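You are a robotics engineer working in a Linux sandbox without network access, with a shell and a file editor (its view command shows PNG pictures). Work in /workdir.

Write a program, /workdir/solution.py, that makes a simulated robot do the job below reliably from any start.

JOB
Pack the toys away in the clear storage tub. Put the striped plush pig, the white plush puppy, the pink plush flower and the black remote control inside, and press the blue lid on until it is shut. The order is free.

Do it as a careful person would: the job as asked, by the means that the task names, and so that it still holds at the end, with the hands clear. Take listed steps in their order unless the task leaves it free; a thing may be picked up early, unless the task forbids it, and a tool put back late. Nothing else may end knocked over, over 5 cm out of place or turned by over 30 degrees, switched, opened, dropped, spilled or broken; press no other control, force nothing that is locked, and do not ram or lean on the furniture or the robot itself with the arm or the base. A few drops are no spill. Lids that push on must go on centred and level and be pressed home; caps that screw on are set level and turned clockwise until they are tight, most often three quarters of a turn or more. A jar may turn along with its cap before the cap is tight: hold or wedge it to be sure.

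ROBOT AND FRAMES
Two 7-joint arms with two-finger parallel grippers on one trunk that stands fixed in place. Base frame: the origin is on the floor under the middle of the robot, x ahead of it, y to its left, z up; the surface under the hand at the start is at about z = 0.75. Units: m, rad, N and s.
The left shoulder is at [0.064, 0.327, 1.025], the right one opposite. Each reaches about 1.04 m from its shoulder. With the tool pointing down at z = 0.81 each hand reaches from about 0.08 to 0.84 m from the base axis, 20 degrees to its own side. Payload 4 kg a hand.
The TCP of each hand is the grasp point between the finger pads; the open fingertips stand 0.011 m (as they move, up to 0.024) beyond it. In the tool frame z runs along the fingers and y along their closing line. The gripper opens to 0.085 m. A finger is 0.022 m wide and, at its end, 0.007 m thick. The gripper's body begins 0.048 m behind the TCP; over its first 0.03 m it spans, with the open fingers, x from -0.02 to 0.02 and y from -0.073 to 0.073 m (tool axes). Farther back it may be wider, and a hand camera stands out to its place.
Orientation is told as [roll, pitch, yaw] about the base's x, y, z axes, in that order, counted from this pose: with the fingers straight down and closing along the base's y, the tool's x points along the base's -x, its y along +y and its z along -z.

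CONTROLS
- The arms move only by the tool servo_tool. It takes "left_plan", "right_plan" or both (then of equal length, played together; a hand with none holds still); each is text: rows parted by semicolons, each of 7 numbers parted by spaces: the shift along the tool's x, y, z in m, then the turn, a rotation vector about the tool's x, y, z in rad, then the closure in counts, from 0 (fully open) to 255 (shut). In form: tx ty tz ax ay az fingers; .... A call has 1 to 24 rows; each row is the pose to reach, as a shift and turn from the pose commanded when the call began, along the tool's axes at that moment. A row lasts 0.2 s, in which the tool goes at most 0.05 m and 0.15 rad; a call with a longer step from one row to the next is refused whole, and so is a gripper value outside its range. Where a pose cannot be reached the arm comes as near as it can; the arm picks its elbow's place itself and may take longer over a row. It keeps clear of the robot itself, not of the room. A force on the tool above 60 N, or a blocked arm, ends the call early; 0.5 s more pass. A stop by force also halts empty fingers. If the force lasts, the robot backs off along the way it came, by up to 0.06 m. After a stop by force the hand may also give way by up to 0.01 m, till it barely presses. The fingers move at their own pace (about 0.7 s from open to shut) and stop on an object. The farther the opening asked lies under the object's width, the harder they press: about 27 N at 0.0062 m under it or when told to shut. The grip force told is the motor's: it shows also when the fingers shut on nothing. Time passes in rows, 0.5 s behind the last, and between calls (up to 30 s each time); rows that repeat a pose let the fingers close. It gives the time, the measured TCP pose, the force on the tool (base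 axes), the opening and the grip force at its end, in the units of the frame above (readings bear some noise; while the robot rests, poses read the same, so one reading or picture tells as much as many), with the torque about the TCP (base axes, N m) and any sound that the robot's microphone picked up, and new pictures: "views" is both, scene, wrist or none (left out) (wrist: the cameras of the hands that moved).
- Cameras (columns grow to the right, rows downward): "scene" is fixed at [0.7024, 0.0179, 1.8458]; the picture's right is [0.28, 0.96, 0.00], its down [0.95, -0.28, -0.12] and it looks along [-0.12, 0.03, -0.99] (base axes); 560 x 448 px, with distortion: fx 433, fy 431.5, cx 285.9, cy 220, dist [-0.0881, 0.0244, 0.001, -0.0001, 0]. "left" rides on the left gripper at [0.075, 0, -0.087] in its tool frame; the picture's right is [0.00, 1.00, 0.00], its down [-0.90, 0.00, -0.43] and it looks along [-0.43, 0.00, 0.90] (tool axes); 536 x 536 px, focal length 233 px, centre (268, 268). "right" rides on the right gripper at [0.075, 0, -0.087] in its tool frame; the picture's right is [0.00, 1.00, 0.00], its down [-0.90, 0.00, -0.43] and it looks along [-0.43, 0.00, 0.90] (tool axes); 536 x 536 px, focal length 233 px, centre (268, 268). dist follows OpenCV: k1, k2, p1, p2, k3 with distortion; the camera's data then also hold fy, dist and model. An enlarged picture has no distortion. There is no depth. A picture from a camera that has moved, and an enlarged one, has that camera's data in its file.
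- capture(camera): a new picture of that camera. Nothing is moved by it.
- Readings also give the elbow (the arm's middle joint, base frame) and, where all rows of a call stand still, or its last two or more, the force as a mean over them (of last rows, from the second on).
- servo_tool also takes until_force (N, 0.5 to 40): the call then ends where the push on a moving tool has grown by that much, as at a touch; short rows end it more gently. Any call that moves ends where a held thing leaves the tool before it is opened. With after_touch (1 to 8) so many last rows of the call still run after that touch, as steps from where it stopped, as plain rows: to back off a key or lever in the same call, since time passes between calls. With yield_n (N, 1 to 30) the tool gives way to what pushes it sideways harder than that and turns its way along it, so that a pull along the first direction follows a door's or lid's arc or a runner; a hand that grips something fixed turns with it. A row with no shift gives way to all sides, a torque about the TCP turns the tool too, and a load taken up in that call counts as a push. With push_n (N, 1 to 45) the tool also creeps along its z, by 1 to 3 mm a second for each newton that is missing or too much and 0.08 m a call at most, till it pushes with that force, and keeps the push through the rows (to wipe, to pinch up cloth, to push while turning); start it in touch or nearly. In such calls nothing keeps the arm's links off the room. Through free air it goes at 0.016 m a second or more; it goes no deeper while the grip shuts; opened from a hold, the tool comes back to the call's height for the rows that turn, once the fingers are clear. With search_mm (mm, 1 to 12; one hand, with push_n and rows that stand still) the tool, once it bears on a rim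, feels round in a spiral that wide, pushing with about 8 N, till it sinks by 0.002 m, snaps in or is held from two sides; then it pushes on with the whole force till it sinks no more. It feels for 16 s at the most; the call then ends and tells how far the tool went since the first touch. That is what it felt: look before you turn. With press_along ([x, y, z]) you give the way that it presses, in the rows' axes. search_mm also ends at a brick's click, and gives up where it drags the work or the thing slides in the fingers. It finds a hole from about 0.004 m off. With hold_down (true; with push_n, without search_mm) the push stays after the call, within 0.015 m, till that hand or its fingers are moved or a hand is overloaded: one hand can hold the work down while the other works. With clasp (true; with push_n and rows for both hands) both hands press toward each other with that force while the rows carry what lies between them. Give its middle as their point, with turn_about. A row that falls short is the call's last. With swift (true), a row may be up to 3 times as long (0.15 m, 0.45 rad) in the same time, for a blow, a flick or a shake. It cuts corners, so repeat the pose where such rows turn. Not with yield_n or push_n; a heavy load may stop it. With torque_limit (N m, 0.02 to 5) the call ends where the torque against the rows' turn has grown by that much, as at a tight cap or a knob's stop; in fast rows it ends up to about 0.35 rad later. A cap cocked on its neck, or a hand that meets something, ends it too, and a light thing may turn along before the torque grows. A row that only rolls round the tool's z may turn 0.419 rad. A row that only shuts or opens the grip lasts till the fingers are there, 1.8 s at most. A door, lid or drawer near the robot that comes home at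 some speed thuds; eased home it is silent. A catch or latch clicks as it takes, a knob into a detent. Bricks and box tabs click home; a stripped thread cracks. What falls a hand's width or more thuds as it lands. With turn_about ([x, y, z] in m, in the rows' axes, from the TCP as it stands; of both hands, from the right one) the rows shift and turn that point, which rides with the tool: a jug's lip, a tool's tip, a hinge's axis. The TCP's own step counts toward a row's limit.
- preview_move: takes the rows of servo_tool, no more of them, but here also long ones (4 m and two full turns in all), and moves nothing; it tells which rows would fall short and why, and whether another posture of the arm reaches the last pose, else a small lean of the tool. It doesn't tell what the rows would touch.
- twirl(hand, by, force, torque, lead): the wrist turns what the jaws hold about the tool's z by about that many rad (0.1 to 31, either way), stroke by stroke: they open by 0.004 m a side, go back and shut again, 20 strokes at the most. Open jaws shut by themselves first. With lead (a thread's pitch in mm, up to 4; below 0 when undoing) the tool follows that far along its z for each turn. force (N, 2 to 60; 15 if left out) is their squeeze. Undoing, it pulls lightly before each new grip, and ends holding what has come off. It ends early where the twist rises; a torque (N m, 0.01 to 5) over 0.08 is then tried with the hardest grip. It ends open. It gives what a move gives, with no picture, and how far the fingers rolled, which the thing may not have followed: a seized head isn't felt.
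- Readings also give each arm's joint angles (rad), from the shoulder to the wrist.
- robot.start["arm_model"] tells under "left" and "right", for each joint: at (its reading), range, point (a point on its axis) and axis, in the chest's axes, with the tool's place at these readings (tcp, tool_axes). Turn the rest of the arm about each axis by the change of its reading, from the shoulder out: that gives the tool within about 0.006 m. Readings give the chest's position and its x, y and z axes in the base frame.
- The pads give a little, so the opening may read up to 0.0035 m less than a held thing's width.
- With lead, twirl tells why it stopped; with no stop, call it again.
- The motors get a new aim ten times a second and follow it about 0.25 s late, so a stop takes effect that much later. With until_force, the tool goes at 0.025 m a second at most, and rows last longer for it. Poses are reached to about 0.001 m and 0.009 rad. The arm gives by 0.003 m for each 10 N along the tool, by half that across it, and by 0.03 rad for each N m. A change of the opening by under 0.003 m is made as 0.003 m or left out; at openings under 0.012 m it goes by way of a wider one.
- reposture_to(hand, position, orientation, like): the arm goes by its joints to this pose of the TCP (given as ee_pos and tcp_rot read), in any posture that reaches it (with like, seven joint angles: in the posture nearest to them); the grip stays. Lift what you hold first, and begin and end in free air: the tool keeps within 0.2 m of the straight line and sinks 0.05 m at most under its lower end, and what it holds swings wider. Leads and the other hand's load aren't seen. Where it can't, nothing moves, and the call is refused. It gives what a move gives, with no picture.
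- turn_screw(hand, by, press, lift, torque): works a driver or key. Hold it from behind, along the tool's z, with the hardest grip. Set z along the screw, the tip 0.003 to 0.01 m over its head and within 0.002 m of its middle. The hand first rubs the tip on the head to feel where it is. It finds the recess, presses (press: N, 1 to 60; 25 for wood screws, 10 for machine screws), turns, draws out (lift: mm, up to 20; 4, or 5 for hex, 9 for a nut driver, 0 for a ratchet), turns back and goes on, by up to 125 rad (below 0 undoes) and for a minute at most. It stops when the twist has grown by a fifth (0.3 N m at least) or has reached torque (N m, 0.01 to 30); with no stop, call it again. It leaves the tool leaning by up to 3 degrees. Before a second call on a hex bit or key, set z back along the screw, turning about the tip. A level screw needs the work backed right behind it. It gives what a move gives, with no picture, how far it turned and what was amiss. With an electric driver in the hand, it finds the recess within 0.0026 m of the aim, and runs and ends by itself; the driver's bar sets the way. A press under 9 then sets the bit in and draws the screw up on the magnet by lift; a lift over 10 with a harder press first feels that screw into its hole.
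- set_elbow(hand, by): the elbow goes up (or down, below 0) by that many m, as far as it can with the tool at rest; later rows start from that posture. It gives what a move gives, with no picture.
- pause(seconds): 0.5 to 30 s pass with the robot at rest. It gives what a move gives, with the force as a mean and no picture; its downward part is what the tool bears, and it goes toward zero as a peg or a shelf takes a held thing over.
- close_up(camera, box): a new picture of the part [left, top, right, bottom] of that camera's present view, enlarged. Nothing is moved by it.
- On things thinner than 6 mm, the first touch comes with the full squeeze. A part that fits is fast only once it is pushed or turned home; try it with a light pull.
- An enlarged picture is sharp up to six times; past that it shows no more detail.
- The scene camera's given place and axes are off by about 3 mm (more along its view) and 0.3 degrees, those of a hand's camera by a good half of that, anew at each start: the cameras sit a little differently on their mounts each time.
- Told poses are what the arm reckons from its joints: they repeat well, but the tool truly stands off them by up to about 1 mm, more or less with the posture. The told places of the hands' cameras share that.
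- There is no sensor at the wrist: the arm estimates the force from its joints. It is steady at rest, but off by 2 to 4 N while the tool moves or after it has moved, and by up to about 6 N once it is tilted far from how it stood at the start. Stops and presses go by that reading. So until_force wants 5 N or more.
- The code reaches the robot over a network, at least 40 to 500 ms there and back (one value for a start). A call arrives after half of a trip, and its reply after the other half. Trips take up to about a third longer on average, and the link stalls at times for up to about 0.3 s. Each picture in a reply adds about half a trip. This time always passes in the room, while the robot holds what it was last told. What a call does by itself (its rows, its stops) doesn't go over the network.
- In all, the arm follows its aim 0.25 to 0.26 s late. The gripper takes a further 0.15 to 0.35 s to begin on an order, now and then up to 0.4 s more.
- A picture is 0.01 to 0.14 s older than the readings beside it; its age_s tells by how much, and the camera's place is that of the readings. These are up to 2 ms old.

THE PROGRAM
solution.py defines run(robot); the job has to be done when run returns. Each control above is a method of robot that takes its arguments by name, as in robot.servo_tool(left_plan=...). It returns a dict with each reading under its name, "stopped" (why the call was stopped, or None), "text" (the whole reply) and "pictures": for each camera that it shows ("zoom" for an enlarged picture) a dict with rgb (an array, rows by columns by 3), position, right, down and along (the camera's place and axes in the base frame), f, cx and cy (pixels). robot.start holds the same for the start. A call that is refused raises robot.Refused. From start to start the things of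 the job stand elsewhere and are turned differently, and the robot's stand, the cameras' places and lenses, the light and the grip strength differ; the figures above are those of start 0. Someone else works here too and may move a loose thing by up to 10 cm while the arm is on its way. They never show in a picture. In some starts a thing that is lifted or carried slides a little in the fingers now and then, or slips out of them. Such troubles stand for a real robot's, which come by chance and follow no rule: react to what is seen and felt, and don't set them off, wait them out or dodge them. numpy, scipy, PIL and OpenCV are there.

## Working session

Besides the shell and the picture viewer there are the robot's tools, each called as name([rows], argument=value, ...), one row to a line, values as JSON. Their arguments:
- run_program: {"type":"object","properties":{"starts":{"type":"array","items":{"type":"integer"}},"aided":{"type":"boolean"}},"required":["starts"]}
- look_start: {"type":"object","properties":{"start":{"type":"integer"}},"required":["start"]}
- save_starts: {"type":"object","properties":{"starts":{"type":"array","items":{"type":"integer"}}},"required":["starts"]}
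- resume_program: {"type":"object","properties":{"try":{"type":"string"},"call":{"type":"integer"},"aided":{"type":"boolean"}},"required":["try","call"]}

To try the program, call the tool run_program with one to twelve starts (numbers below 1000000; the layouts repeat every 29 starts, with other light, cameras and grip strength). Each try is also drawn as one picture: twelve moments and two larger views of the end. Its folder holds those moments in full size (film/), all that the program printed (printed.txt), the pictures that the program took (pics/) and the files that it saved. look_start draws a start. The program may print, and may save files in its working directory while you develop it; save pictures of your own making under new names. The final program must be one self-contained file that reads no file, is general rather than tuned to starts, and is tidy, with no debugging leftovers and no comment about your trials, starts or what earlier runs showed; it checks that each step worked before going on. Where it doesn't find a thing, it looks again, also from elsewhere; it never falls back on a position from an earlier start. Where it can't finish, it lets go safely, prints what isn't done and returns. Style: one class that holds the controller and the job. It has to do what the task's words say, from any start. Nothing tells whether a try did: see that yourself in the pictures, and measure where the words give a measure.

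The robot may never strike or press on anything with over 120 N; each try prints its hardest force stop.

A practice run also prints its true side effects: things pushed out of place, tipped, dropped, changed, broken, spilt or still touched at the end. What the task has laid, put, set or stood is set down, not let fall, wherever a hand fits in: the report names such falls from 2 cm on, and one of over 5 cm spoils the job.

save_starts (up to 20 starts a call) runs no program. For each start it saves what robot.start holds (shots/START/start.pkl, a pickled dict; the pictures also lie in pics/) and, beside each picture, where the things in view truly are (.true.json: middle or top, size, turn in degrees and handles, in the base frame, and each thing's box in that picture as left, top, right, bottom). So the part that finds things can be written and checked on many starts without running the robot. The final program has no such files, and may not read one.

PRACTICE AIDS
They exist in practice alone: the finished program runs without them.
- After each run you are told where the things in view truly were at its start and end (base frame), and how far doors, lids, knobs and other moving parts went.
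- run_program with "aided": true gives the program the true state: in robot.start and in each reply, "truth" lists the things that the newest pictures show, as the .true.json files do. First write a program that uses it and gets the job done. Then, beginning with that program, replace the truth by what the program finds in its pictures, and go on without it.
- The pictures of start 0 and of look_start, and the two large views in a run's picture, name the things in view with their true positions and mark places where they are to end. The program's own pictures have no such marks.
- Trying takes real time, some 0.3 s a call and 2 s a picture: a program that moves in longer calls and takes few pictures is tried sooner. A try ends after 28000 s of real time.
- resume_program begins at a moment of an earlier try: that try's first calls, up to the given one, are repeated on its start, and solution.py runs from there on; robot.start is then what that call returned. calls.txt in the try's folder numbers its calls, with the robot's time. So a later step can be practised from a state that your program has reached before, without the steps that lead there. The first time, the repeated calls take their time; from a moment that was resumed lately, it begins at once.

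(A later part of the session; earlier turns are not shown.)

```bash
cd /workdir; cat -n dev/main.py | sed -n 430,900p
```

```text
   430	            found = [self.trace(picture, name, place, z) for _, place in found[:3]]
   431	            found.sort(key=lambda item: -item[0])
   432	        elif 'tub' in self.places:
   433	            found = [item for item in found if not self.in_tub(item[1], -0.03)]
   434	        return [place for score, place in found
   435	                if score > SURE[name] * (0.6 if near is None or norm(place[:2] - near[:2]) < 0.012 else 1)]
   436	
   437	    def watch(self, name, near, z):
   438	        """Where the scene camera sees the rim or the lid near a place, as the hands reckon; or None."""
   439	        found = self.spot(self.enlarged(self.point(near, z), 0.19), name, near, z)
   440	        return found[0] + self.bias if found else None
   441	
   442	    def survey(self):
   443	        """Looks over the table with both arms out of the way."""
   444	        for hand in ('right', 'left'):
   445	            self.park(hand)
   446	        self.scene = self.picture('scene')
   447	        for name in ('tub', 'plant', 'lid', *GRASPS):
   448	            found = self.spot(self.scene, name)
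   449	            if found and name not in self.packed:
   450	                self.places[name] = found[0]
   451	
   452	    def guesses(self, name):
   453	        """Places to try for a thing: where it was last, then from the scene camera, then from above."""
   454	        if name in self.places:
   455	            yield self.places[name]
   456	        self.survey()
   457	        yield from self.spot(self.scene, name)[:3]
   458	        for hand, x, y in (('left', 0.45, 0.3), ('right', 0.45, -0.25), ('left', 0.55, 0.0)):
   459	            self.rise(hand)
   460	            self.swing(hand, np.array([x, y, 1.12]), self.downward(self.bearing(hand, (x, y)), 0.45))
   461	            found = self.spot(self.picture(hand), name)[:2]
   462	            self.park(hand)
   463	            yield from found
   464	
   465	    def approach(self, hand, name, planner):
   466	        """Hovers over a thing until the hand's camera sees it where the planned pose expects it."""
   467	        for place in self.guesses(name):
   468	            for _ in range(4):
   469	                plan = planner(name, place)
   470	                if plan is None:
   471	                    break
   472	                tcp, axes = plan
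   473	                self.rise(hand)
   474	                self.swing(hand, tcp + 0.17 * UP - 0.14 * self.point(axes[:, 2], 0), axes)
   475	                picture = self.picture(hand)
   476	                found = self.spot(picture, name, place)
   477	                if not found:
   478	                    break
   479	                for other in {'tub', 'plant'} - {name}:
   480	                    self.refresh(picture, other)
   481	                expected, place = place, found[0]
   482	                self.places[name] = place
   483	                plan = planner(name, place)
   484	                if plan and norm(place[:2] - expected[:2]) < 0.025 and np.trace(plan[1] @ axes.T) > 2.7:
   485	                    return plan
   486	        raise RuntimeError(f'the {name} was not found within reach')
   487	
   488	    def refresh(self, picture, name):
   489	        """Updates the place of a thing if the picture shows it well."""
   490	        if name in self.places and norm(self.places[name][:2] - picture['position'][:2]) < 0.25:
   491	            found = self.spot(picture, name, self.places[name])
   492	            if found:
   493	                self.places[name] = found[0]
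   494	
   495	    # Toys
   496	
   497	    def plan_grasp(self, name, place):
   498	        """The most natural pose that takes a toy with the hand clear of its neighbours."""
   499	        along, lead, count, opening, usual = GRASPS[name]
   500	        options = []
   501	        for k, skew, lean, roll in product(range(count), (0, -0.2, 0.2), np.arange(-0.25, 0.9, 0.1),
   502	                                           (0, -0.15, 0.15, -0.3, 0.3, -0.5, 0.5)):
   503	            heading = place[2] + 2 * np.pi * k / count + skew
   504	            axes = self.downward(heading, lean, roll)
   505	            tcp = (self.point(place, TABLE + 0.003 + self.tip_drop(axes, opening))
   506	                   + along * self.toward(place[2]) + lead * self.toward(heading))
   507	            if self.within_reach('left', tcp, axes):
   508	                twist = abs(self.wrap(heading - self.bearing('left', tcp)))
   509	                options.append((abs(lean - usual) + 2.5 * abs(roll) + 2 * abs(skew) + 0.3 * twist, tcp, axes))
   510	        best, least = None, np.inf
   511	        for cost, tcp, axes in sorted(options, key=lambda option: option[0]):
   512	            if cost > least:
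   513	                break
   514	            gap = min(self.clearance(tcp - back * axes[:, 2], axes, opening, {name}) for back in (0, 0.04))
   515	            cost += 80 * max(0, 0.008 - gap)
   516	            if cost < least and self.posture('left', tcp, axes) is not None:
   517	                best, least = (tcp, axes), cost
   518	        return best
   519	
   520	    def pick(self, name):
   521	        """Takes a toy and lifts it; gives the height and lean it was taken at, or None."""
   522	        opening = GRASPS[name][3]
   523	        self.grip('left', 0.085)
   524	        tcp, axes = self.approach('left', name, self.plan_grasp)
   525	        self.opening['left'] = opening
   526	        self.move('left', tcp - 0.055 * axes[:, 2], axes)
   527	        for seen in self.spot(self.picture('left'), name, self.places[name])[:1]:
   528	            if norm(seen[:2] - self.places[name][:2]) > 0.012:
   529	                self.places[name] = seen
   530	                return None
   531	        self.move('left', tcp, axes, step=0.005, until_force=12)
   532	        if self.pose('left')[0][2] > tcp[2] + 0.008:
   533	            return None
   534	        # The fingertips swing down as they close, so the hand goes up by as much.
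   535	        rows, now = [], opening
   536	        for closer in (0.072, 0.055, 0.0):
   537	            if closer < opening:
   538	                lift = UP * (self.tip_drop(axes, closer or 0.025) - self.tip_drop(axes, opening))
   539	                rows += [(lift, np.zeros(3), now), (lift, np.zeros(3), closer)]
   540	                now = closer
   541	        self.servo('left', rows)
   542	        height = self.pose('left')[0][2]
   543	        if self.width('left') < EMPTY_GRIP:
   544	            self.shift('left', 0.004 * UP)
   545	            self.grip('left', opening)
   546	            return None
   547	        self.rise('left', 0.99)
   548	        return height, axes
   549	
   550	    def tub_heading(self):
   551	        """The direction of the tub's sides that leads away from the left shoulder."""
   552	        bearing = self.bearing('left', self.places['tub'])
   553	        return bearing + self.wrap(self.places['tub'][2] - bearing, np.pi / 2)
   554	
   555	    def find_tub(self):
   556	        """Brings the left hand to just short of the tub and measures the rim from there."""
   557	        for place in self.guesses('tub'):
   558	            for _ in range(3):
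   559	                bearing = self.bearing('left', place)
   560	                self.swing('left', self.point(place, 1.0) - 0.16 * self.toward(bearing), self.downward(bearing, 0.45))
   561	                found = self.spot(self.picture('left'), 'tub', place)
   562	                if not found:
   563	                    break
   564	                expected, place = place, found[0]
   565	                self.places['tub'] = place
   566	                if norm(place[:2] - expected[:2]) < 0.03:
   567	                    return
   568	        raise RuntimeError('the tub was not found')
   569	
   570	    def stow(self, name, height, taken):
   571	        """Lays the held toy into its place in the tub; tells whether it got there."""
   572	        along, across, bed, roll, opening = SLOTS[name]
   573	        forward = np.sign(taken[:, 0] @ self.toward(self.places[name][2]))
   574	        self.find_tub()
   575	        if self.width('left') < EMPTY_GRIP:
   576	            return False
   577	        heading = self.tub_heading()
   578	        along *= {'pig': self.stick_side, 'puppy': forward}.get(name, 1)
   579	        tcp = (self.point(self.places['tub'], height + bed)
   580	               + along * self.toward(heading) + across * self.toward(heading + np.pi / 2))
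   581	        lean = np.clip(np.arcsin(taken[2, 0]), 0, 0.4) + (0.1 if name == 'puppy' else 0)
   582	        while lean < 0.7 and not self.within_reach('left', tcp, self.downward(heading, lean, roll)):
   583	            lean += 0.05
   584	        axes = self.downward(heading, lean, roll)
   585	        self.move('left', self.point(tcp - 0.03 * axes[:, 2], 0.96), axes)
   586	        self.move('left', self.point(tcp, 0.9), axes)
   587	        if self.width('left') < EMPTY_GRIP:
   588	            return False
   589	        self.move('left', tcp, axes, step=0.005, until_force=8)
   590	        if self.width('left') < EMPTY_GRIP:
   591	            return False
   592	        self.grip('left', opening)
   593	        self.shift('left', -0.05 * axes[:, 2], step=0.015)
   594	        self.rise('left')
   595	        if name == 'remote':
   596	            self.stick_side = forward
   597	        return True
   598	
   599	    def pack(self, name):
   600	        for _ in range(5):
   601	            held = self.pick(name)
   602	            if held and self.width('left') > EMPTY_GRIP and self.stow(name, *held):
   603	                self.packed[name] = self.places.pop(name)
   604	                return
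   605	            self.rise('left')
   606	        raise RuntimeError(f'the {name} could not be held')
   607	
   608	    # Lid
   609	
   610	    def find_edges(self):
   611	        """The x of the table's near edge and the y of its right edge."""
   612	        self.swing('right', np.array([0.4, -0.3, 1.1]), self.downward(0, 0.35))
   613	        cell, low = 0.002, np.array([0.1, -0.65])
   614	        view, sight = self.plan_view(self.picture('right'), TABLE, low, (0.75, -0.1), cell)
   615	        wood = cv2.GaussianBlur(view[..., 0] - view[..., 2], (0, 0), 1)
   616	        edges = [np.median(np.gradient(wood, axis=axis) * sight, axis=1 - axis).argmax() for axis in (0, 1)]
   617	        self.edges = low + cell * np.array(edges)
   618	
   619	    def lid_pose(self, heading, short=0.0, z=LID_SEATED - LID_THICKNESS / 2):
   620	        """The level hand whose shut fingertips just touch the edge of the lid, `short` of its seat."""
   621	        tub = self.places['tub']
   622	        back = self.radius(*OUTLINES['lid'], heading - tub[2]) + self.tip_length(0) + short
   623	        return self.point(tub, z) - back * self.toward(heading), self.level(heading)
   624	
   625	    def plan_lid(self, yaw):
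   626	        """For a lid turned by `yaw`: the heading to take it with, and the one to lay it with."""
   627	        tub = self.places['tub']
   628	        bearing = self.bearing('right', tub)
   629	        options = []
   630	        for heading in bearing + np.radians(np.arange(-35, 60, 2.5)):
   631	            tcp, axes = self.lid_pose(heading)
   632	            if all(self.within_reach('right', tcp - back * axes[:, 2], axes) for back in (0, 0.08)):
   633	                gap = min(self.clearance(tcp - back * axes[:, 2], axes, 0.03, {'tub'}) for back in (0, 0.04))
   634	                skew = self.wrap(heading - tub[2], np.pi / 2)
   635	                aside = self.wrap(yaw + skew - LID_HEADING, np.pi / 2)
   636	                cost = abs(skew) + 0.7 * abs(heading - bearing - 0.3) + 0.5 * abs(aside)
   637	                cost += 100 * max(0, 0.02 - gap) + (abs(aside) > LID_LEEWAY)
   638	                options.append((cost, LID_HEADING + aside, heading))
   639	        if not options:
   640	            raise RuntimeError('the tub is out of reach')
   641	        return min(options)[1:]
   642	
   643	    def plan_take(self, yaw):
   644	        """The heading to take the lid with, and how far it must first be turned on the table."""
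   645	        aside = self.plan_lid(yaw)[0] - LID_HEADING
   646	        if abs(aside) <= LID_LEEWAY:
   647	            return LID_HEADING + aside, 0
   648	        aside = np.clip(aside * 1.1, -2 * LID_LEEWAY, 2 * LID_LEEWAY)
   649	        return LID_HEADING + aside / 2, -aside
   650	
   651	    def plan_touch(self, hand, place, z):
   652	        """The pose that sets the shut fingertips on a point, as upright as the arm's reach allows."""
   653	        for lean in np.arange(0.1, 0.9, 0.1):
   654	            axes = self.downward(self.bearing(hand, place), lean)
   655	            tcp = self.point(place, z + self.tip_drop(axes, 0)) - self.tip_length(0) * self.point(axes[:, 2], 0)
   656	            if self.within_reach(hand, tcp + 0.02 * self.toward(self.bearing(hand, place)), axes):
   657	                return tcp, axes
   658	        return None
   659	
   660	    def push_down(self, hand, force):
   661	        """The options that make a call push straight down with this force."""
   662	        return {'push_n': force, 'press_along': list(-self.pose(hand)[1][2])}
   663	
   664	    def drag_lid(self):
   665	        """Slides the lid until it stands out over the table's right edge."""
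   666	        for _ in range(6):
   667	            self.grip('right', 0.085)
   668	            tcp, axes = self.approach(
   669	                'right', 'lid', lambda name, place: self.plan_touch('right', place, TABLE + LID_THICKNESS))
   670	            place = self.places['lid']
   671	            take, turn = self.plan_take(place[2])
   672	            reach, slant = self.radius(*OUTLINES['lid'], take - place[2]) - LID_BITE, min(take, take + turn)
   673	            inward = reach * np.sin(slant) - 0.011 * np.cos(slant) - 0.019
   674	            way = self.point(self.edges + [0.13, inward] - place[:2], 0)
   675	            if abs(way[0]) < 0.03 and abs(way[1]) < 0.011:
   676	                return
   677	            if norm(way) > 0.2:
   678	                # A long slide is not exact, so it ends well short of the edge.
   679	                way = self.point(self.edges + 0.135 - place[:2], 0)
   680	            self.grip('right', 0)
   681	            self.move('right', tcp + 0.012 * UP, axes)
   682	            self.shift('right', -0.025 * UP, step=0.003, until_force=6)
   683	            self.servo('right', [(np.zeros(3), np.zeros(3), 0)] * 4, **self.push_down('right', 12))
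   684	            self.shift('right', way, step=0.018, **self.push_down('right', 12))
   685	            self.shift('right', 0.04 * UP)
   686	            self.places['lid'] = place + way
   687	        raise RuntimeError('the lid could not be slid to the edge')
   688	
   689	    def take_lid(self):
   690	        """Takes the lid by its faces at the table's edge, or turns it there; tells whether it is held."""
   691	        place = self.places['lid']
   692	        take, turn = self.plan_take(place[2])
   693	        ahead, axes = self.toward(take), self.level(take)
   694	        back = self.radius(*OUTLINES['lid'], take - place[2]) + self.tip_length(LID_THICKNESS) - LID_BITE
   695	        tcp = self.point(place, TABLE + LID_THICKNESS / 2) - back * ahead
   696	        self.opening['right'] = 0.04
   697	        self.swing('right', tcp - 0.045 * ahead + 0.19 * UP, axes, LEVEL_POSTURE)
   698	        self.move('right', tcp - 0.045 * ahead, axes)
   699	        seen = self.watch('lid', place, LOOKS['lid'][0])
   700	        if seen is not None and norm(seen[:2] - place[:2]) > 0.02:
   701	            self.places['lid'] = seen
   702	            return False
   703	        self.move('right', tcp, axes, step=0.005, until_force=10)
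   704	        self.grip('right', 0)
   705	        if turn:
   706	            self.shift('right', np.zeros(3), turn * UP, turn_about=[0, 0, back])
   707	        elif self.holds('right'):
   708	            self.shift('right', 0.03 * UP, step=0.015)
   709	            if self.holds('right'):
   710	                return True
   711	        self.grip('right', 0.04)
   712	        self.shift('right', -0.05 * self.pose('right')[1][:, 2], step=0.02)
   713	        return False
   714	
   715	    def lay_lid(self):
   716	        """Carries the lid to the tub and lays it on the rim, a little short so the lower finger fits."""
   717	        heading = self.plan_lid(self.places['lid'][2])[1]
   718	        tcp, axes = self.lid_pose(heading, LID_SHORT - LID_BITE)
   719	        way = [(self.pose('right')[0] + [0.03, 0.1, 0.12], None),
   720	               (np.array([0.55, -0.25, 0.96]), self.level((heading + LID_HEADING) / 2)),
   721	               (self.point(tcp, 0.96), axes)]
   722	        for goal, turned in way:
   723	            arrived = self.move('right', goal, turned)
   724	            if not self.holds('right'):
   725	                return False
   726	            if not arrived:
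   727	                raise RuntimeError('the arm could not bring the lid to the tub')
   728	        want = self.places['tub'] - LID_SHORT * axes[:, 2]
   729	        for lift in (0.015, 0.002, 0.002):
   730	            self.move('right', tcp + lift * UP, axes, step=0.015)
   731	            if not self.holds('right'):
   732	                return False
   733	            lid = self.watch('lid', want, LID_SEATED - 0.002 + lift)
   734	            if lid is not None:
   735	                spin = Rotation.from_rotvec(self.wrap(want[2] - lid[2], np.pi / 2) * UP)
   736	                tcp = self.point(want, tcp[2]) + spin.apply(tcp - self.point(lid, tcp[2]))
   737	                axes = spin.as_matrix() @ axes
   738	        self.move('right', tcp, axes, step=0.005)
   739	        self.grip('right', 0.03)
   740	        self.shift('right', -(LID_BITE + 0.015) * axes[:, 2], step=0.01)
   741	        return True
   742	
   743	    def slide_lid(self):
   744	        """Pushes the laid lid by its edge until it lies right over the rim."""
   745	        tub, ahead = self.places['tub'], self.pose('right')[1][:, 2]
   746	        heading = np.arctan2(ahead[1], ahead[0])
   747	        self.grip('right', 0)
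   748	        self.move('right', *self.lid_pose(heading, 0.008), step=0.004, until_force=10)
   749	        lid = self.watch('lid', tub, LID_SEATED)
   750	        rest = 0.008 if lid is None else np.clip(self.point(tub - lid, 0) @ ahead, 0, 0.016)
   751	        self.shift('right', rest * ahead, step=0.003, until_force=10)
   752	        self.shift('right', -0.03 * ahead, step=0.015)
   753	        self.rise('right')
   754	        self.watch('lid', tub, LID_SEATED)
   755	
   756	    def press_lid(self):
   757	        """Presses the middle of the lid ever harder until it has snapped home."""
   758	        tcp, axes = self.plan_touch('left', self.places['tub'], LID_SEATED)
   759	        self.opening['left'] = 0
   760	        self.swing('left', tcp + 0.1 * UP - 0.03 * self.point(axes[:, 2], 0), axes)
   761	        self.grip('left', 0)
   762	        self.move('left', tcp + 0.02 * UP, axes)
   763	        self.shift('left', -0.035 * UP, step=0.002, until_force=6)
   764	        for force in (10, 16, 22, 28, 33):
   765	            if force < 25 or not self.snapped:
   766	                self.servo('left', [(np.zeros(3), np.zeros(3), 0)] * 6, **self.push_down('left', force))
   767	        self.shift('left', 0.05 * UP)
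   768	        self.rise('left')
   769	
   770	    def close_tub(self):
   771	        self.find_tub()
   772	        self.park('left')
   773	        rim = self.watch('tub', self.places['tub'], RIM)
   774	        if rim is not None:
   775	            self.bias = self.point(self.places['tub'] - rim, 0)
   776	            self.places['tub'] = rim + self.bias
   777	        self.find_edges()
   778	        for _ in range(6):
   779	            self.drag_lid()
   780	            if self.take_lid() and self.lay_lid():
   781	                break
   782	        else:
   783	            raise RuntimeError('the lid could not be held')
   784	        self.slide_lid()
   785	        self.park('right')
   786	        self.press_lid()
   787	
   788	    # The job
   789	
   790	    def let_go(self):
   791	        """Sets down whatever a hand still holds and takes both hands away."""
   792	        for hand in PARKED:
   793	            if self.holds(hand):
   794	                self.shift(hand, (TABLE - self.pose(hand)[0][2]) * UP, step=0.005, until_force=8)
   795	                self.grip(hand, 0.06)
   796	                self.shift(hand, -0.05 * self.pose(hand)[1][:, 2])
   797	            self.rise(hand)
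   798	
   799	    def run(self):
   800	        try:
   801	            self.survey()
   802	            for name in GRASPS:
   803	                self.pack(name)
   804	            self.close_tub()
   805	        except (RuntimeError, self.robot.Refused) as trouble:
   806	            print('Stopped:', trouble)
   807	        self.let_go()
   808	        undone = [f'the {name} is not in the tub' for name in GRASPS if name not in self.packed]
   809	        undone += [] if self.snapped else ['the lid is not shut']
   810	        print('Not done: ' + ', '.join(undone) if undone else 'The toys are in the tub and the lid is shut.')
   811	
   812	
   813	def run(robot):
   814	    Packer(robot).run()
```

```bash
cd /workdir; cat dev/wrap.py; cat dev/mk.sh; cat dev/lg.sh; cat dev/r1.py; ls runs | tail -20
```

```text
# ---------------- development wrapper ----------------
import time as _time, pickle as _pickle, json as _json
np.set_printoptions(precision=4, suppress=True, linewidth=170)
_N = {'plush puppy': 'puppy', 'plush flower': 'flower', 'striped plush pig': 'pig', 'remote control': 'remote',
      'storage tub': 'tub', 'tub lid': 'lid', 'artificial plant': 'plant'}
class Spy:
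    def __init__(s, r):
        s.r = r; s.start = r.start; s.Refused = r.Refused; s.n = 0; s.T = {}; s.t = 0; s.log = []; s.note(r.start)
    def note(s, out):
        for t in out.get('truth') or []:
            if t['name'] in _N and 'centre' in t:
                n = _N[t['name']]; o = s.T.get(n)
                if o and norm(np.subtract(o['centre'], t['centre'])) > 0.004:
                    print(f'    ~ {n} {o["centre"]} -> {t["centre"]} yaw {t.get("yaw")} tilt {t.get("tilt")} top {t.get("top_z")}')
                if not o or norm(np.subtract(o['centre'], t['centre'])) > 0.004: s.T[n] = t
                s.T['_' + n] = t
            if t['name'] in ('drive stick', 'light button') and abs(t['now']) > (3 if 'stick' in t['name'] else 0.0005): print('    !', t['name'], t['now'])
    def __getattr__(s, name):
        def f(**k):
            s.n += 1
            try: out = getattr(s.r, name)(**k)
            except s.Refused as e:
                print(f'[{s.n}] {name} REFUSED {str(e)[:200]}'); raise
            if name in ('servo_tool', 'reposture_to'):
                h = k.get('hand') or ('left' if 'left_plan' in k else 'right')
                ex = [l.replace('the force on the tool changed by as much as was asked; the commanded pose now lies on the row', 'TOUCH#').split('#')[0][:140] for l in out['text'].split('\n') if l and not l.startswith(('stops so far', 'hardest press', 'left_', 'right_', 'chest', 'time', 'left joints', 'right joints', 'truth'))]
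                print(f'[{s.n}] {out["time"]:.0f}s {name[:5]} {h[0]} {out[h+"_ee_pos"]} w {out[h+"_gripper_width"]} F {out[h+"_contact_force"]}', str(np.round(out[h + '_joint angles'], 1).tolist()).replace(',', '') + ' e%.2f' % out[h + '_elbow'][2] if name[0] == 'r' or h == 'right' else '', ex or '')
            else: print(f'[{s.n}] {name} {k}', [l for l in out['text'].split('\n') if 'heard' in l] or '')
            s.note(out)
            if name in ('capture', 'close_up'):
                s.log.append(dict(n=s.n, truth=out.get('truth'), w={h: out.get(h + '_gripper_width') for h in ('left', 'right')}))
            return out
        return f
class Dev(Packer):
    def err(s, name, p):
        t = s.robot.T.get('_' + name)
        if not t: return ''
        e = 'err mm %s' % np.round(1e3 * (p[:2] - t['centre'][:2]), 1)
        if 'yaw' in t: e += ' %.1f deg' % np.degrees(s.wrap(p[2] - np.radians(t['yaw']), 2 * np.pi / LOOKS[name][1]))
        return e + (' z %s tilt %s' % (t['centre'][2], t.get('tilt')) if name == 'lid' else '')
    def candidates(s, pic, name, *a):
        f = super().candidates(pic, name, *a)
        print('    cand', name, ' '.join('%.2f%s' % (sc, np.round(p, 3)) for sc, p in f[:2]), s.err(name, f[0][1]) if f else '')
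        return f
    def plan_take(s, yaw):
        r = super().plan_take(yaw); print('    take/turn', np.degrees(r).round(), 'lay', np.degrees(s.plan_lid(yaw)[1]).round(), 'bearing', np.degrees(s.bearing('right', s.places['tub'])).round()); return r
    def watch(s, name, near, z):
        r = super().watch(name, near, z); print('    watch', name, r, '' if r is None else s.err(name, r), 'tub', s.places['tub']); return r
    def trace(s, pic, name, place, z, *a, **k):
        f = super().trace(pic, name, place, z, *a, **k)
        if f[0] > 0.35: print('    trace', name, '%.2f' % f[0], f[1], s.err(name, f[1]))
        return f
for _m in [m for m in vars(Packer) if m in ('pick', 'stow', 'find_tub', 'find_edges', 'drag_lid', 'take_lid', 'lay_lid', 'press_lid', 'survey', 'square_lid', 'slide_lid', 'check_toys', 'plan_grasp')]:
    def _w(m):
        def f(s, *a, **k):
            if m != 'plan_grasp': print('==', m, [x for x in a if np.isscalar(x)])
            r = getattr(Packer, m)(s, *a, **k)
            if m == 'plan_grasp' and r: print('    plan', r[0], 'head %.2f lean %.2f roll %.2f' % (np.arctan2(r[1][1, 0], r[1][0, 0]), np.arcsin(r[1][2, 0]), np.arcsin(r[1][2, 1])), 'gap %.3f' % s.clearance(*r, GRASPS[a[0]][3], {a[0]}))
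            if m in ('take_lid', 'press_lid', 'square_lid'): print('   ->', r)
            if m == 'find_edges': print('   ->', s.edges)
            return r
        return f
    setattr(Dev, _m, _w(_m))
def run(robot):
    logged(robot, lambda spy: Dev(spy).run())
def logged(robot, job):
    import contextlib, traceback
    spy = Spy(robot)
    with open('log.txt', 'w') as f, contextlib.redirect_stdout(f):
        try: job(spy)
        except Exception: traceback.print_exc(file=f); print('CRASH')
    _json.dump(spy.log, open('truthlog.json', 'w'))
    L = open('log.txt').read().split('\n')
    print('picks', sum(l.startswith('== pick') for l in L), 'surveys', sum(l.startswith('== survey') for l in L), 'drags', sum('take/turn' in l for l in L), 'lost', sum('left the tool' in l for l in L), 'short', sum('out of reach' in l for l in L), '|', ' '.join(l for l in L[-4:] if not l.startswith(('[', ' '))))

def resumed(robot, start, **places):
    st = _pickle.load(open('/workdir/shots/%d/start.pkl' % start, 'rb'))
    spy = robot if isinstance(robot, Spy) else Spy(robot); spy.start = st; d = Dev(spy); d.state = spy.pause(seconds=0.5); d.scene = d.picture('scene')
    d.packed = {n: None for n in GRASPS}; d.places = {k: np.array(v, float) for k, v in places.items()}
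    return d
def pulltest(d, heading, far=True):
    spy = d.robot; spy.capture(camera='scene'); t = spy.T['_lid']; c = np.array(t['centre']); ax = d.level(heading); a = ax[:, 2]
    g = c - (d.radius(*OUTLINES['lid'], heading - np.radians(t['yaw'])) + 0.0238 - 0.0045) * a
    if far: d.swing('right', g - 0.05 * a + 0.1 * UP, ax, d.posture('right', g, ax, (0.8, 1.2, -0.5, 1.0, 0.6, -1.2, 1.9)))
    d.opening['right'] = 0.028; d.move('right', g - 0.025 * a, ax); d.move('right', g, ax, step=0.006); d.grip('right', 0)
    d.shift('right', 0.015 * UP, step=0.005); out = spy.capture(camera='right'); w = d.width('right')
    T = {t['name']: t for t in out['truth'] if 'centre' in t}; l, b = T.get('tub lid', {}), T.get('storage tub', {})
    print('PULL', 'w', w, 'lid', l.get('centre'), l.get('tilt'), 'tub', b.get('centre'), b.get('tilt'), 'LATCHED' if b.get('tilt', 0) > 1 else 'NOT LATCHED')
    d.shift('right', -0.015 * UP, step=0.005); d.grip('right', 0.028); d.shift('right', -0.025 * a)
    return b.get('tilt', 0) > 1
#!/bin/bash
cat /workdir/dev/main.py /workdir/dev/wrap.py $1 > /workdir/solution.py
#!/bin/bash
# lg.sh RUN FROM TO  (call numbers)
f=/workdir/runs/$1/log.txt; [ -f $f ] || f=/workdir/runs/$1/printed.txt
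awk -v a=$2 -v b=$3 '/^\[[0-9]+\]/{n=substr($1,2)+0} n>=a && n<=b' $f | grep -v "capture\|close_up\|${4:-trace\|cand tub\|cand plant\|cand lid}" | sed "s/, 'stops so far[^']*'//; s/\['stops so far[^']*'\]//; s/; the commanded.*//" | cut -c1-${5:-200}
def job(spy):
    d=resumed(spy,8,tub=[0.6962,0.3682,0.4498])
    d.grip('right',0)
    def drag(way,heading,lean,roll=0,force=12,step=0.018):
        spy.capture(camera='right'); t=spy.T['_lid']; c=np.array(t['centre']); way=np.array([*way,0.])
        ax=d.downward(heading,lean,roll); tcp=d.point(c,0.761+d.tip_drop(ax,0))-d.tip_length(0)*d.point(ax[:,2],0)
        d.move('right',tcp+0.04*UP,ax); d.move('right',tcp+0.01*UP,ax); d.shift('right',-0.025*UP,step=0.003,until_force=6)
        d.servo('right',[(np.zeros(3),np.zeros(3),0)]*4,**d.push_down('right',force))
        d.shift('right',way,step=step,**d.push_down('right',force)); F=d.state['right_contact_force']; q=d.state['right_joint angles']; st=d.state['stopped']
        d.shift('right',0.04*UP); spy.capture(camera='right'); u=spy.T['_lid']
        R.append('way %s head %.1f lean %.2f roll %.2f F %d: moved %s yaw %d F %s q6 %.1f %s'%(way[:2],heading,lean,roll,force,(np.array(u['centre'])-c)[:2],u['yaw']-t['yaw'],F,q[5],(st or '')[:40]))
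    drag((0.07,0),0,-0.1)
    drag((0,-0.06),1.57,0.15)
    drag((0,0.06),1.57,0.15)
    drag((0,-0.06),1.57,0.35)
    drag((0,0.06),1.57,0.35)
    drag((0,-0.06),1.57,0.0)
    drag((0,0.06),0,0.0)
    drag((0,-0.06),0,0.0,force=22)
    drag((0.04,0.04),0.785,-0.15)
    drag((-0.04,-0.04),0.785,0.15)
R=[]
def run(robot):
    logged(robot,job); print('\n'.join(R))
028_start0
029_start0
030_start0
031_start0
032_start0
033_start0
034_start0
035_start1
035_start2
035_start3
035_start4
036_start10
036_start3
036_start4
036_start5
036_start6
036_start7
036_start8
036_start9
037_start8
```

```bash
cd /workdir; cat runs/037_start8/printed.txt | head -30; grep -n "find_edges" -A4 runs/036_start*/printed.txt runs/035_start*/printed.txt | grep -- "->" ; ls runs/036_start9 runs/036_start9/pics | head -60
```

```text
picks 0 surveys 0 drags 0 lost 0 short 0 | 
way [0.07 0.  ] head 0.0 lean -0.10 roll 0.00 F 12: moved [0.071 0.   ] yaw 0 F [-6.3, 0.4, 11.9] q6 0.7 
way [ 0.   -0.06] head 1.6 lean 0.15 roll 0.00 F 12: moved [ 0.003 -0.005] yaw 0 F [-0.3, 9.3, 11.8] q6 0.7 
way [0.   0.06] head 1.6 lean 0.15 roll 0.00 F 12: moved [0.   0.06] yaw -4 F [1.2, -4.9, 10.8] q6 0.6 
way [ 0.   -0.06] head 1.6 lean 0.35 roll 0.00 F 12: moved [-0.001 -0.055] yaw 15 F [2.5, 8.0, 10.9] q6 0.7 
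way [0.   0.06] head 1.6 lean 0.35 roll 0.00 F 12: moved [0.001 0.06 ] yaw -3 F [2.1, -5.2, 11.1] q6 0.6 
way [ 0.   -0.06] head 1.6 lean 0.00 roll 0.00 F 12: moved [ 0.002 -0.056] yaw 5 F [-0.3, 4.6, 11.9] q6 0.6 
way [0.   0.06] head 0.0 lean 0.00 roll 0.00 F 12: moved [0.    0.059] yaw -2 F [0.8, -4.3, 13.2] q6 0.6 
way [ 0.   -0.06] head 0.0 lean 0.00 roll 0.00 F 22: moved [-0.002 -0.059] yaw 6 F [0.7, 5.3, 22.2] q6 0.6 
way [0.04 0.04] head 0.8 lean -0.15 roll 0.00 F 12: moved [0.041 0.038] yaw 3 F [-3.0, -2.8, 12.4] q6 0.9 
way [-0.04 -0.04] head 0.8 lean 0.15 roll 0.00 F 12: moved [-0.037 -0.039] yaw -1 F [4.3, 3.4, 13.1] q6 0.4 
runs/036_start4/printed.txt-157-   -> [ 0.228 -0.448]
runs/036_start5/printed.txt-165-   -> [ 0.176 -0.448]
runs/036_start6/printed.txt-197-   -> [ 0.226 -0.452]
runs/036_start7/printed.txt-186-   -> [ 0.178 -0.448]
runs/036_start8/printed.txt-172-   -> [ 0.278 -0.504]
runs/036_start9/printed.txt-157-   -> [ 0.528 -0.398]
runs/035_start1/printed.txt-153-   -> [ 0.228 -0.448]
runs/035_start2/printed.txt-175-   -> [ 0.228 -0.446]
runs/035_start3/printed.txt-149-   -> [ 0.224 -0.452]
runs/036_start9:
calls.txt
film
film.png
pics
printed.txt
solution.py
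truthlog.json

runs/036_start9/pics:
000_left.json
000_left.png
000_right.json
000_right.png
000_scene.json
000_scene.png
005_scene.json
005_scene.png
009_left.json
009_left.png
011_left.json
011_left.png
018_left.json
018_left.png
030_left.json
030_left.png
032_left.json
032_left.png
039_left.json
039_left.png
052_left.json
052_left.png
054_left.json
054_left.png
061_left.json
061_left.png
073_left.json
073_left.png
075_left.json
075_left.png
081_left.json
081_left.png
091_left.json
091_left.png
093_zoom.json
093_zoom.png
096_right.json
096_right.png
099_right.json
099_right.png
111_right.json
111_right.png
115_zoom.json
115_zoom.png
124_zoom.json
124_zoom.png
126_zoom.json
126_zoom.png
128_zoom.json
128_zoom.png
```

```bash
cd /workdir; n=$(grep -n "== find_edges" runs/036_start9/printed.txt | cut -d: -f1); sed -n "$n,+70p" runs/036_start9/printed.txt | grep -v "capture\|close_up\|cand tub\|cand plant" | cut -c1-220
```

```text
== find_edges []
[72] 175s repos r [0.4001, -0.2999, 1.0997] w 0.0853 F [-0.5, 0.6, 4.1] [0.1 -0.2 -0.0 1.9 0.0 1.1 -0.1] e1.44 
   -> [ 0.528 -0.398]
== drag_lid []
[74] 177s servo r [0.4001, -0.3, 1.0998] w 0.0853 F [-0.5, 0.7, 4.0] [0.1 -0.2 -0.0 1.9 0.0 1.1 -0.1] e1.44 
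[75] 181s repos r [0.7702, -0.2619, 0.9563] w 0.0853 F [0.1, -0.5, 2.0] [0.1 0.9 0.0 0.7 -0.0 1.3 0.0] e1.28 
    cand lid 0.55[ 0.8   -0.259  0.   ] 0.10[ 0.804 -0.203  1.466] err mm [0.2 1.4] 0.0 deg z 0.755 tilt 0
    trace lid 0.66 [ 0.7998 -0.2578  0.0042] err mm [-0.2  2.2] 0.2 deg z 0.755 tilt 0
    trace lid 0.61 [ 0.7997 -0.2567  1.5724] err mm [-0.3  3.3] 0.1 deg z 0.755 tilt 0
    take/turn [52.  0.] lay 58.0 bearing 50.0
[77] 184s servo r [0.7701, -0.2619, 0.9567] w 0.0 F [-0.1, -0.6, 2.0] [0.1 0.9 0.0 0.7 -0.0 1.3 0.0] e1.28 
[78] 186s servo r [0.7944, -0.2579, 0.7987] w 0.0 F [-0.8, -0.2, 3.2] [0.1 1.1 0.0 0.8 -0.0 1.0 0.0] e1.20 
[79] 188s servo r [0.7946, -0.258, 0.7865] w 0.0 F [-2.6, -0.9, 3.2] [0.1 1.1 0.0 0.8 -0.0 1.0 0.0] e1.20 ['stopped in row 7 (right hand): TOUCH']
[80] 190s servo r [0.795, -0.2581, 0.7865] w 0.0 F [-4.8, -1.0, 11.3] [0.1 1.1 0.0 0.8 -0.0 1.0 0.0] e1.20 
[81] 193s servo r [0.6562, -0.3392, 0.7865] w 0.0 F [0.5, 1.0, 11.1] [-0.1 0.8 -0.0 1.5 0.0 0.6 0.1] e1.31 
    ~ lid [0.8, -0.26, 0.755] -> [0.665, -0.338, 0.755] yaw -88.0 tilt 0 top None
[82] 194s servo r [0.6526, -0.3412, 0.8178] w 0.0 F [-0.7, 0.4, 1.2] [-0.1 0.8 -0.0 1.5 0.0 0.7 0.1] e1.33 
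    ~ lid [0.665, -0.338, 0.755] -> [0.661, -0.341, 0.755] yaw -90.0 tilt 0 top None
[83] 196s servo r [0.6527, -0.3411, 0.818] w 0.0853 F [-0.7, 0.3, 0.9] [-0.1 0.8 -0.0 1.5 0.0 0.7 0.1] e1.33 
[84] 198s servo r [0.6299, -0.3437, 0.9702] w 0.0853 F [0.1, -0.7, 0.0] [-0.1 0.5 -0.1 1.4 -0.0 1.0 0.1] e1.39 
[85] 200s repos r [0.6417, -0.3405, 0.9558] w 0.0853 F [0.0, 0.5, 0.2] [-0.0 0.6 -0.0 1.2 0.0 1.2 0.0] e1.36 
    cand lid 0.48[ 0.662 -0.337  0.   ] 0.13[ 0.662 -0.381  0.   ] err mm [1. 4.] 0.0 deg z 0.755 tilt 0
    trace lid 0.59 [ 0.6612 -0.3373  0.0012] err mm [0.2 3.7] 0.1 deg z 0.755 tilt 0
    trace lid 0.59 [ 0.6613 -0.3373  1.5729] err mm [0.3 3.7] 0.1 deg z 0.755 tilt 0
    take/turn [52.  0.] lay 58.0 bearing 50.0
== take_lid []
    take/turn [52.  0.] lay 58.0 bearing 50.0
[87] 211s repos r [0.5546, -0.4739, 0.9458] w 0.0853 F [-0.5, 0.2, 2.0] [-1.0 1.1 -0.1 1.7 1.9 -1.6 1.1] e1.23 
[88] 213s servo r [0.5545, -0.4736, 0.7552] w 0.04 F [0.7, 0.9, 0.4] [-1.0 1.5 -0.1 1.4 1.9 -1.5 1.3] e1.06 
    cand lid 0.66[ 0.665 -0.337  0.   ] 0.16[ 0.669 -0.287  1.466] err mm [4.2 3.7] 0.0 deg z 0.755 tilt 0
    trace lid 0.73 [ 0.6658 -0.3393  0.004 ] err mm [4.8 1.7] 0.2 deg z 0.755 tilt 0
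    trace lid 0.73 [ 0.6658 -0.3393  1.5748] err mm [4.8 1.7] 0.2 deg z 0.755 tilt 0
    watch lid [ 0.6639 -0.3393  0.004 ] err mm [2.9 1.7] 0.2 deg z 0.755 tilt 0 tub [0.7569 0.496  0.1009]
[90] 217s servo r [0.582, -0.4386, 0.7552] w 0.04 F [0.0, 0.2, 0.7] [-0.9 1.5 -0.1 1.4 1.8 -1.5 1.3] e1.06 
[91] 218s servo r [0.5821, -0.4389, 0.7557] w 0.0108 F [-0.3, 0.1, 2.6] [-0.9 1.5 -0.1 1.4 1.8 -1.5 1.3] e1.06 
[92] 220s servo r [0.5814, -0.4384, 0.7851] w 0.0104 F [-1.5, -0.4, -1.8] [-0.9 1.4 -0.1 1.5 1.8 -1.5 1.3] e1.09 
    ~ lid [0.661, -0.341, 0.755] -> [0.661, -0.341, 0.78] yaw -90.0 tilt 2 top None
   -> True
== lay_lid []
[93] 222s servo r [0.6117, -0.3385, 0.9052] w 0.0104 F [-1.3, -1.4, -1.8] [-0.8 1.1 -0.3 1.8 1.6 -1.3 1.4] e1.21 
    ~ lid [0.661, -0.341, 0.78] -> [0.691, -0.241, 0.899] yaw -90.0 tilt 2 top None
[94] 223s servo r [0.5488, -0.2504, 0.9602] w 0.0104 F [-0.8, 1.4, 0.9] [-0.8 1.0 -0.3 2.1 1.6 -1.3 1.5] e1.26 
    ~ lid [0.691, -0.241, 0.899] -> [0.619, -0.145, 0.957] yaw -85.0 tilt 2 top None
[95] 227s servo r [0.6713, 0.3619, 0.9575] w 0.0104 F [-0.3, 0.6, 0.8] [0.5 1.3 -0.6 1.1 0.4 -0.7 1.8] e1.14 
    ~ lid [0.619, -0.145, 0.957] -> [0.741, 0.467, 0.953] yaw -84.0 tilt 2 top None
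[96] 229s servo r [0.6718, 0.3622, 0.8695] w 0.0104 F [-1.3, 0.6, 0.4] [0.5 1.5 -0.6 1.0 0.5 -0.7 1.8] e1.07 
    ~ lid [0.741, 0.467, 0.953] -> [0.742, 0.467, 0.865] yaw -84.0 tilt 2 top None
    cand lid 0.62[0.743 0.465 0.105] 0.21[0.745 0.441 0.105] err mm [ 0.9 -3.3] 0.0 deg z 0.865 tilt 2
    trace lid 0.67 [0.7428 0.4634 0.0994] err mm [ 0.8 -4.6] -0.3 deg z 0.865 tilt 2
    trace lid 0.58 [0.7428 0.4632 1.6711] err mm [ 0.8 -4.8] -0.3 deg z 0.865 tilt 2
    watch lid [0.7409 0.4635 0.0994] err mm [-1.1 -4.5] -0.3 deg z 0.865 tilt 2 tub [0.7569 0.496  0.1009]
[98] 231s servo r [0.6724, 0.3695, 0.8598] w 0.0104 F [-2.6, 1.1, 4.3] [0.6 1.5 -0.6 1.0 0.5 -0.8 1.8] e1.06 
    ~ lid [0.742, 0.467, 0.865] -> [0.743, 0.475, 0.86] yaw -85.0 tilt 0 top None
    cand lid 0.65[0.745 0.475 0.105] 0.14[0.745 0.531 1.466] err mm [1.9 0.7] 1.0 deg z 0.86 tilt 0
    trace lid 0.67 [0.7458 0.4747 0.086 ] err mm [2.8 0.7] -0.1 deg z 0.86 tilt 0
    trace lid 0.60 [0.7458 0.475  1.6542] err mm [2.8 1. ] -0.2 deg z 0.86 tilt 0
    trace lid 0.56 [0.7458 0.4752 1.6564] err mm [2.8 1.2] -0.1 deg z 0.86 tilt 0
    watch lid [0.7439 0.4747 0.086 ] err mm [0.9 0.7] -0.1 deg z 0.86 tilt 0 tub [0.7569 0.496  0.1009]
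[100] 233s servo r [0.6714, 0.3642, 0.8589] w 0.0108 F [-1.0, 2.2, 5.8] [0.5 1.5 -0.6 1.0 0.6 -0.7 1.8] e1.06 
    ~ lid [0.743, 0.475, 0.86] -> [0.74, 0.471, 0.859] yaw -84.0 tilt 0 top None
    cand lid 0.61[0.741 0.471 0.105] 0.22[0.743 0.449 0.105] err mm [ 0.9 -0.3] 0.0 deg z 0.859 tilt 0
    trace lid 0.66 [0.7422 0.4711 0.1086] err mm [2.2 0.1] 0.2 deg z 0.859 tilt 0
    watch lid [0.7402 0.4712 0.1086] err mm [0.2 0.2] 0.2 deg z 0.859 tilt 0 tub [0.7569 0.496  0.1009]
[102] 235s servo r [0.6699, 0.3639, 0.856] w 0.0112 F [-1.7, 1.4, 7.2] [0.5 1.5 -0.6 1.0 0.5 -0.8 1.8] e1.06 
```

```bash
cd /workdir; cat dev/mont.py; cat dev/common.py; ls runs/036_start8/pics | tail -20; python3 -c "
from PIL import Image
a=Image.open('runs/036_start9/pics/096_right.png'); b=Image.open('start0/pics/000_scene.png')
print(a.size,b.size)
W=Image.new('RGB',(536*2+1120//1,900))
W=Image.new('RGB',(804+1005,804))
W.paste(a.resize((804,804)),(0,0)); W.paste(b.resize((1005,804)),(804,0)); W.save('v/a.png')"
```

```text
import sys; sys.path.insert(0,'/workdir/dev')
from common import *
out=sys.argv[1]; cols=int(sys.argv[2]); size=int(sys.argv[3]); fs=sys.argv[4:]
ims=[]
for f in fs:
    i=cv2.imread(f)[...,::-1]; k=size/max(i.shape[:2]); ims.append(cv2.resize(i,None,fx=k,fy=k,interpolation=cv2.INTER_AREA if k<1 else cv2.INTER_CUBIC))
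montage(ims,cols,out,[f.split('/')[-1][:-4] for f in fs])
import pickle, json, numpy as np, cv2
def load(s):
    return pickle.load(open(f'/workdir/shots/{s}/start.pkl','rb'))
def truth(s):
    out={}
    for c in ('right','left','scene'):
        for t in json.load(open(f'/workdir/shots/{s}/pics/000_{c}.true.json'))['things']:
            if t['name']=='storage tub' and 'top' in t: continue
            out[t['name']]=t
    return out
def montage(ims,cols,path,labels=None):
    h=max(i.shape[0] for i in ims); w=max(i.shape[1] for i in ims)
    rows=(len(ims)+cols-1)//cols
    M=np.zeros((rows*h,cols*w,3),np.uint8)
    for k,i in enumerate(ims):
        if i.ndim==2: i=np.dstack([i]*3)
        i=np.ascontiguousarray(i).copy()
        if labels: cv2.putText(i,str(labels[k]),(4,18),0,0.6,(255,255,0),2)
        M[k//cols*h:k//cols*h+i.shape[0],k%cols*w:k%cols*w+i.shape[1]]=i
    cv2.imwrite(path,M[...,::-1])
def loadpic(path):
    p=json.load(open(path[:-4]+'.json'))
    for k in ('position','right','down','along','dist'):
        if k in p: p[k]=np.array(p[k],float)
    p['rgb']=np.ascontiguousarray(cv2.imread(path)[...,::-1]); return p
def ortho(pic,z,x0,x1,y0,y1,res):
    from base import project
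    X,Y=np.meshgrid(np.arange(x0,x1,res),np.arange(y0,y1,res),indexing='ij')
    uv=project(pic,np.dstack([X,Y,np.full_like(X,z)])).astype(np.float32)
    return cv2.remap(pic['rgb'],uv[...,0],uv[...,1],cv2.INTER_CUBIC)
def grid(im,x0,y0,res,step=0.1):
    im=im.copy()
    for x in np.arange(-1,2,step):
        r=int(round((x-x0)/res)); cv2.line(im,(0,r),(im.shape[1],r),(0,255,255),1); cv2.putText(im,'%.2f'%x,(2,r-2),0,0.4,(255,255,0))
    for y in np.arange(-2,2,step):
        c=int(round((y-y0)/res)); cv2.line(im,(c,0),(c,im.shape[0]),(0,255,255),1); cv2.putText(im,'%.2f'%y,(c+2,32),0,0.4,(255,255,0))
    return im
108_right.json
108_right.png
119_right.json
119_right.png
130_right.json
130_right.png
134_right.json
134_right.png
145_right.json
145_right.png
148_right.json
148_right.png
159_right.json
159_right.png
163_right.json
163_right.png
174_right.json
174_right.png
177_right.json
177_right.png
(536, 536) (560, 448)
```

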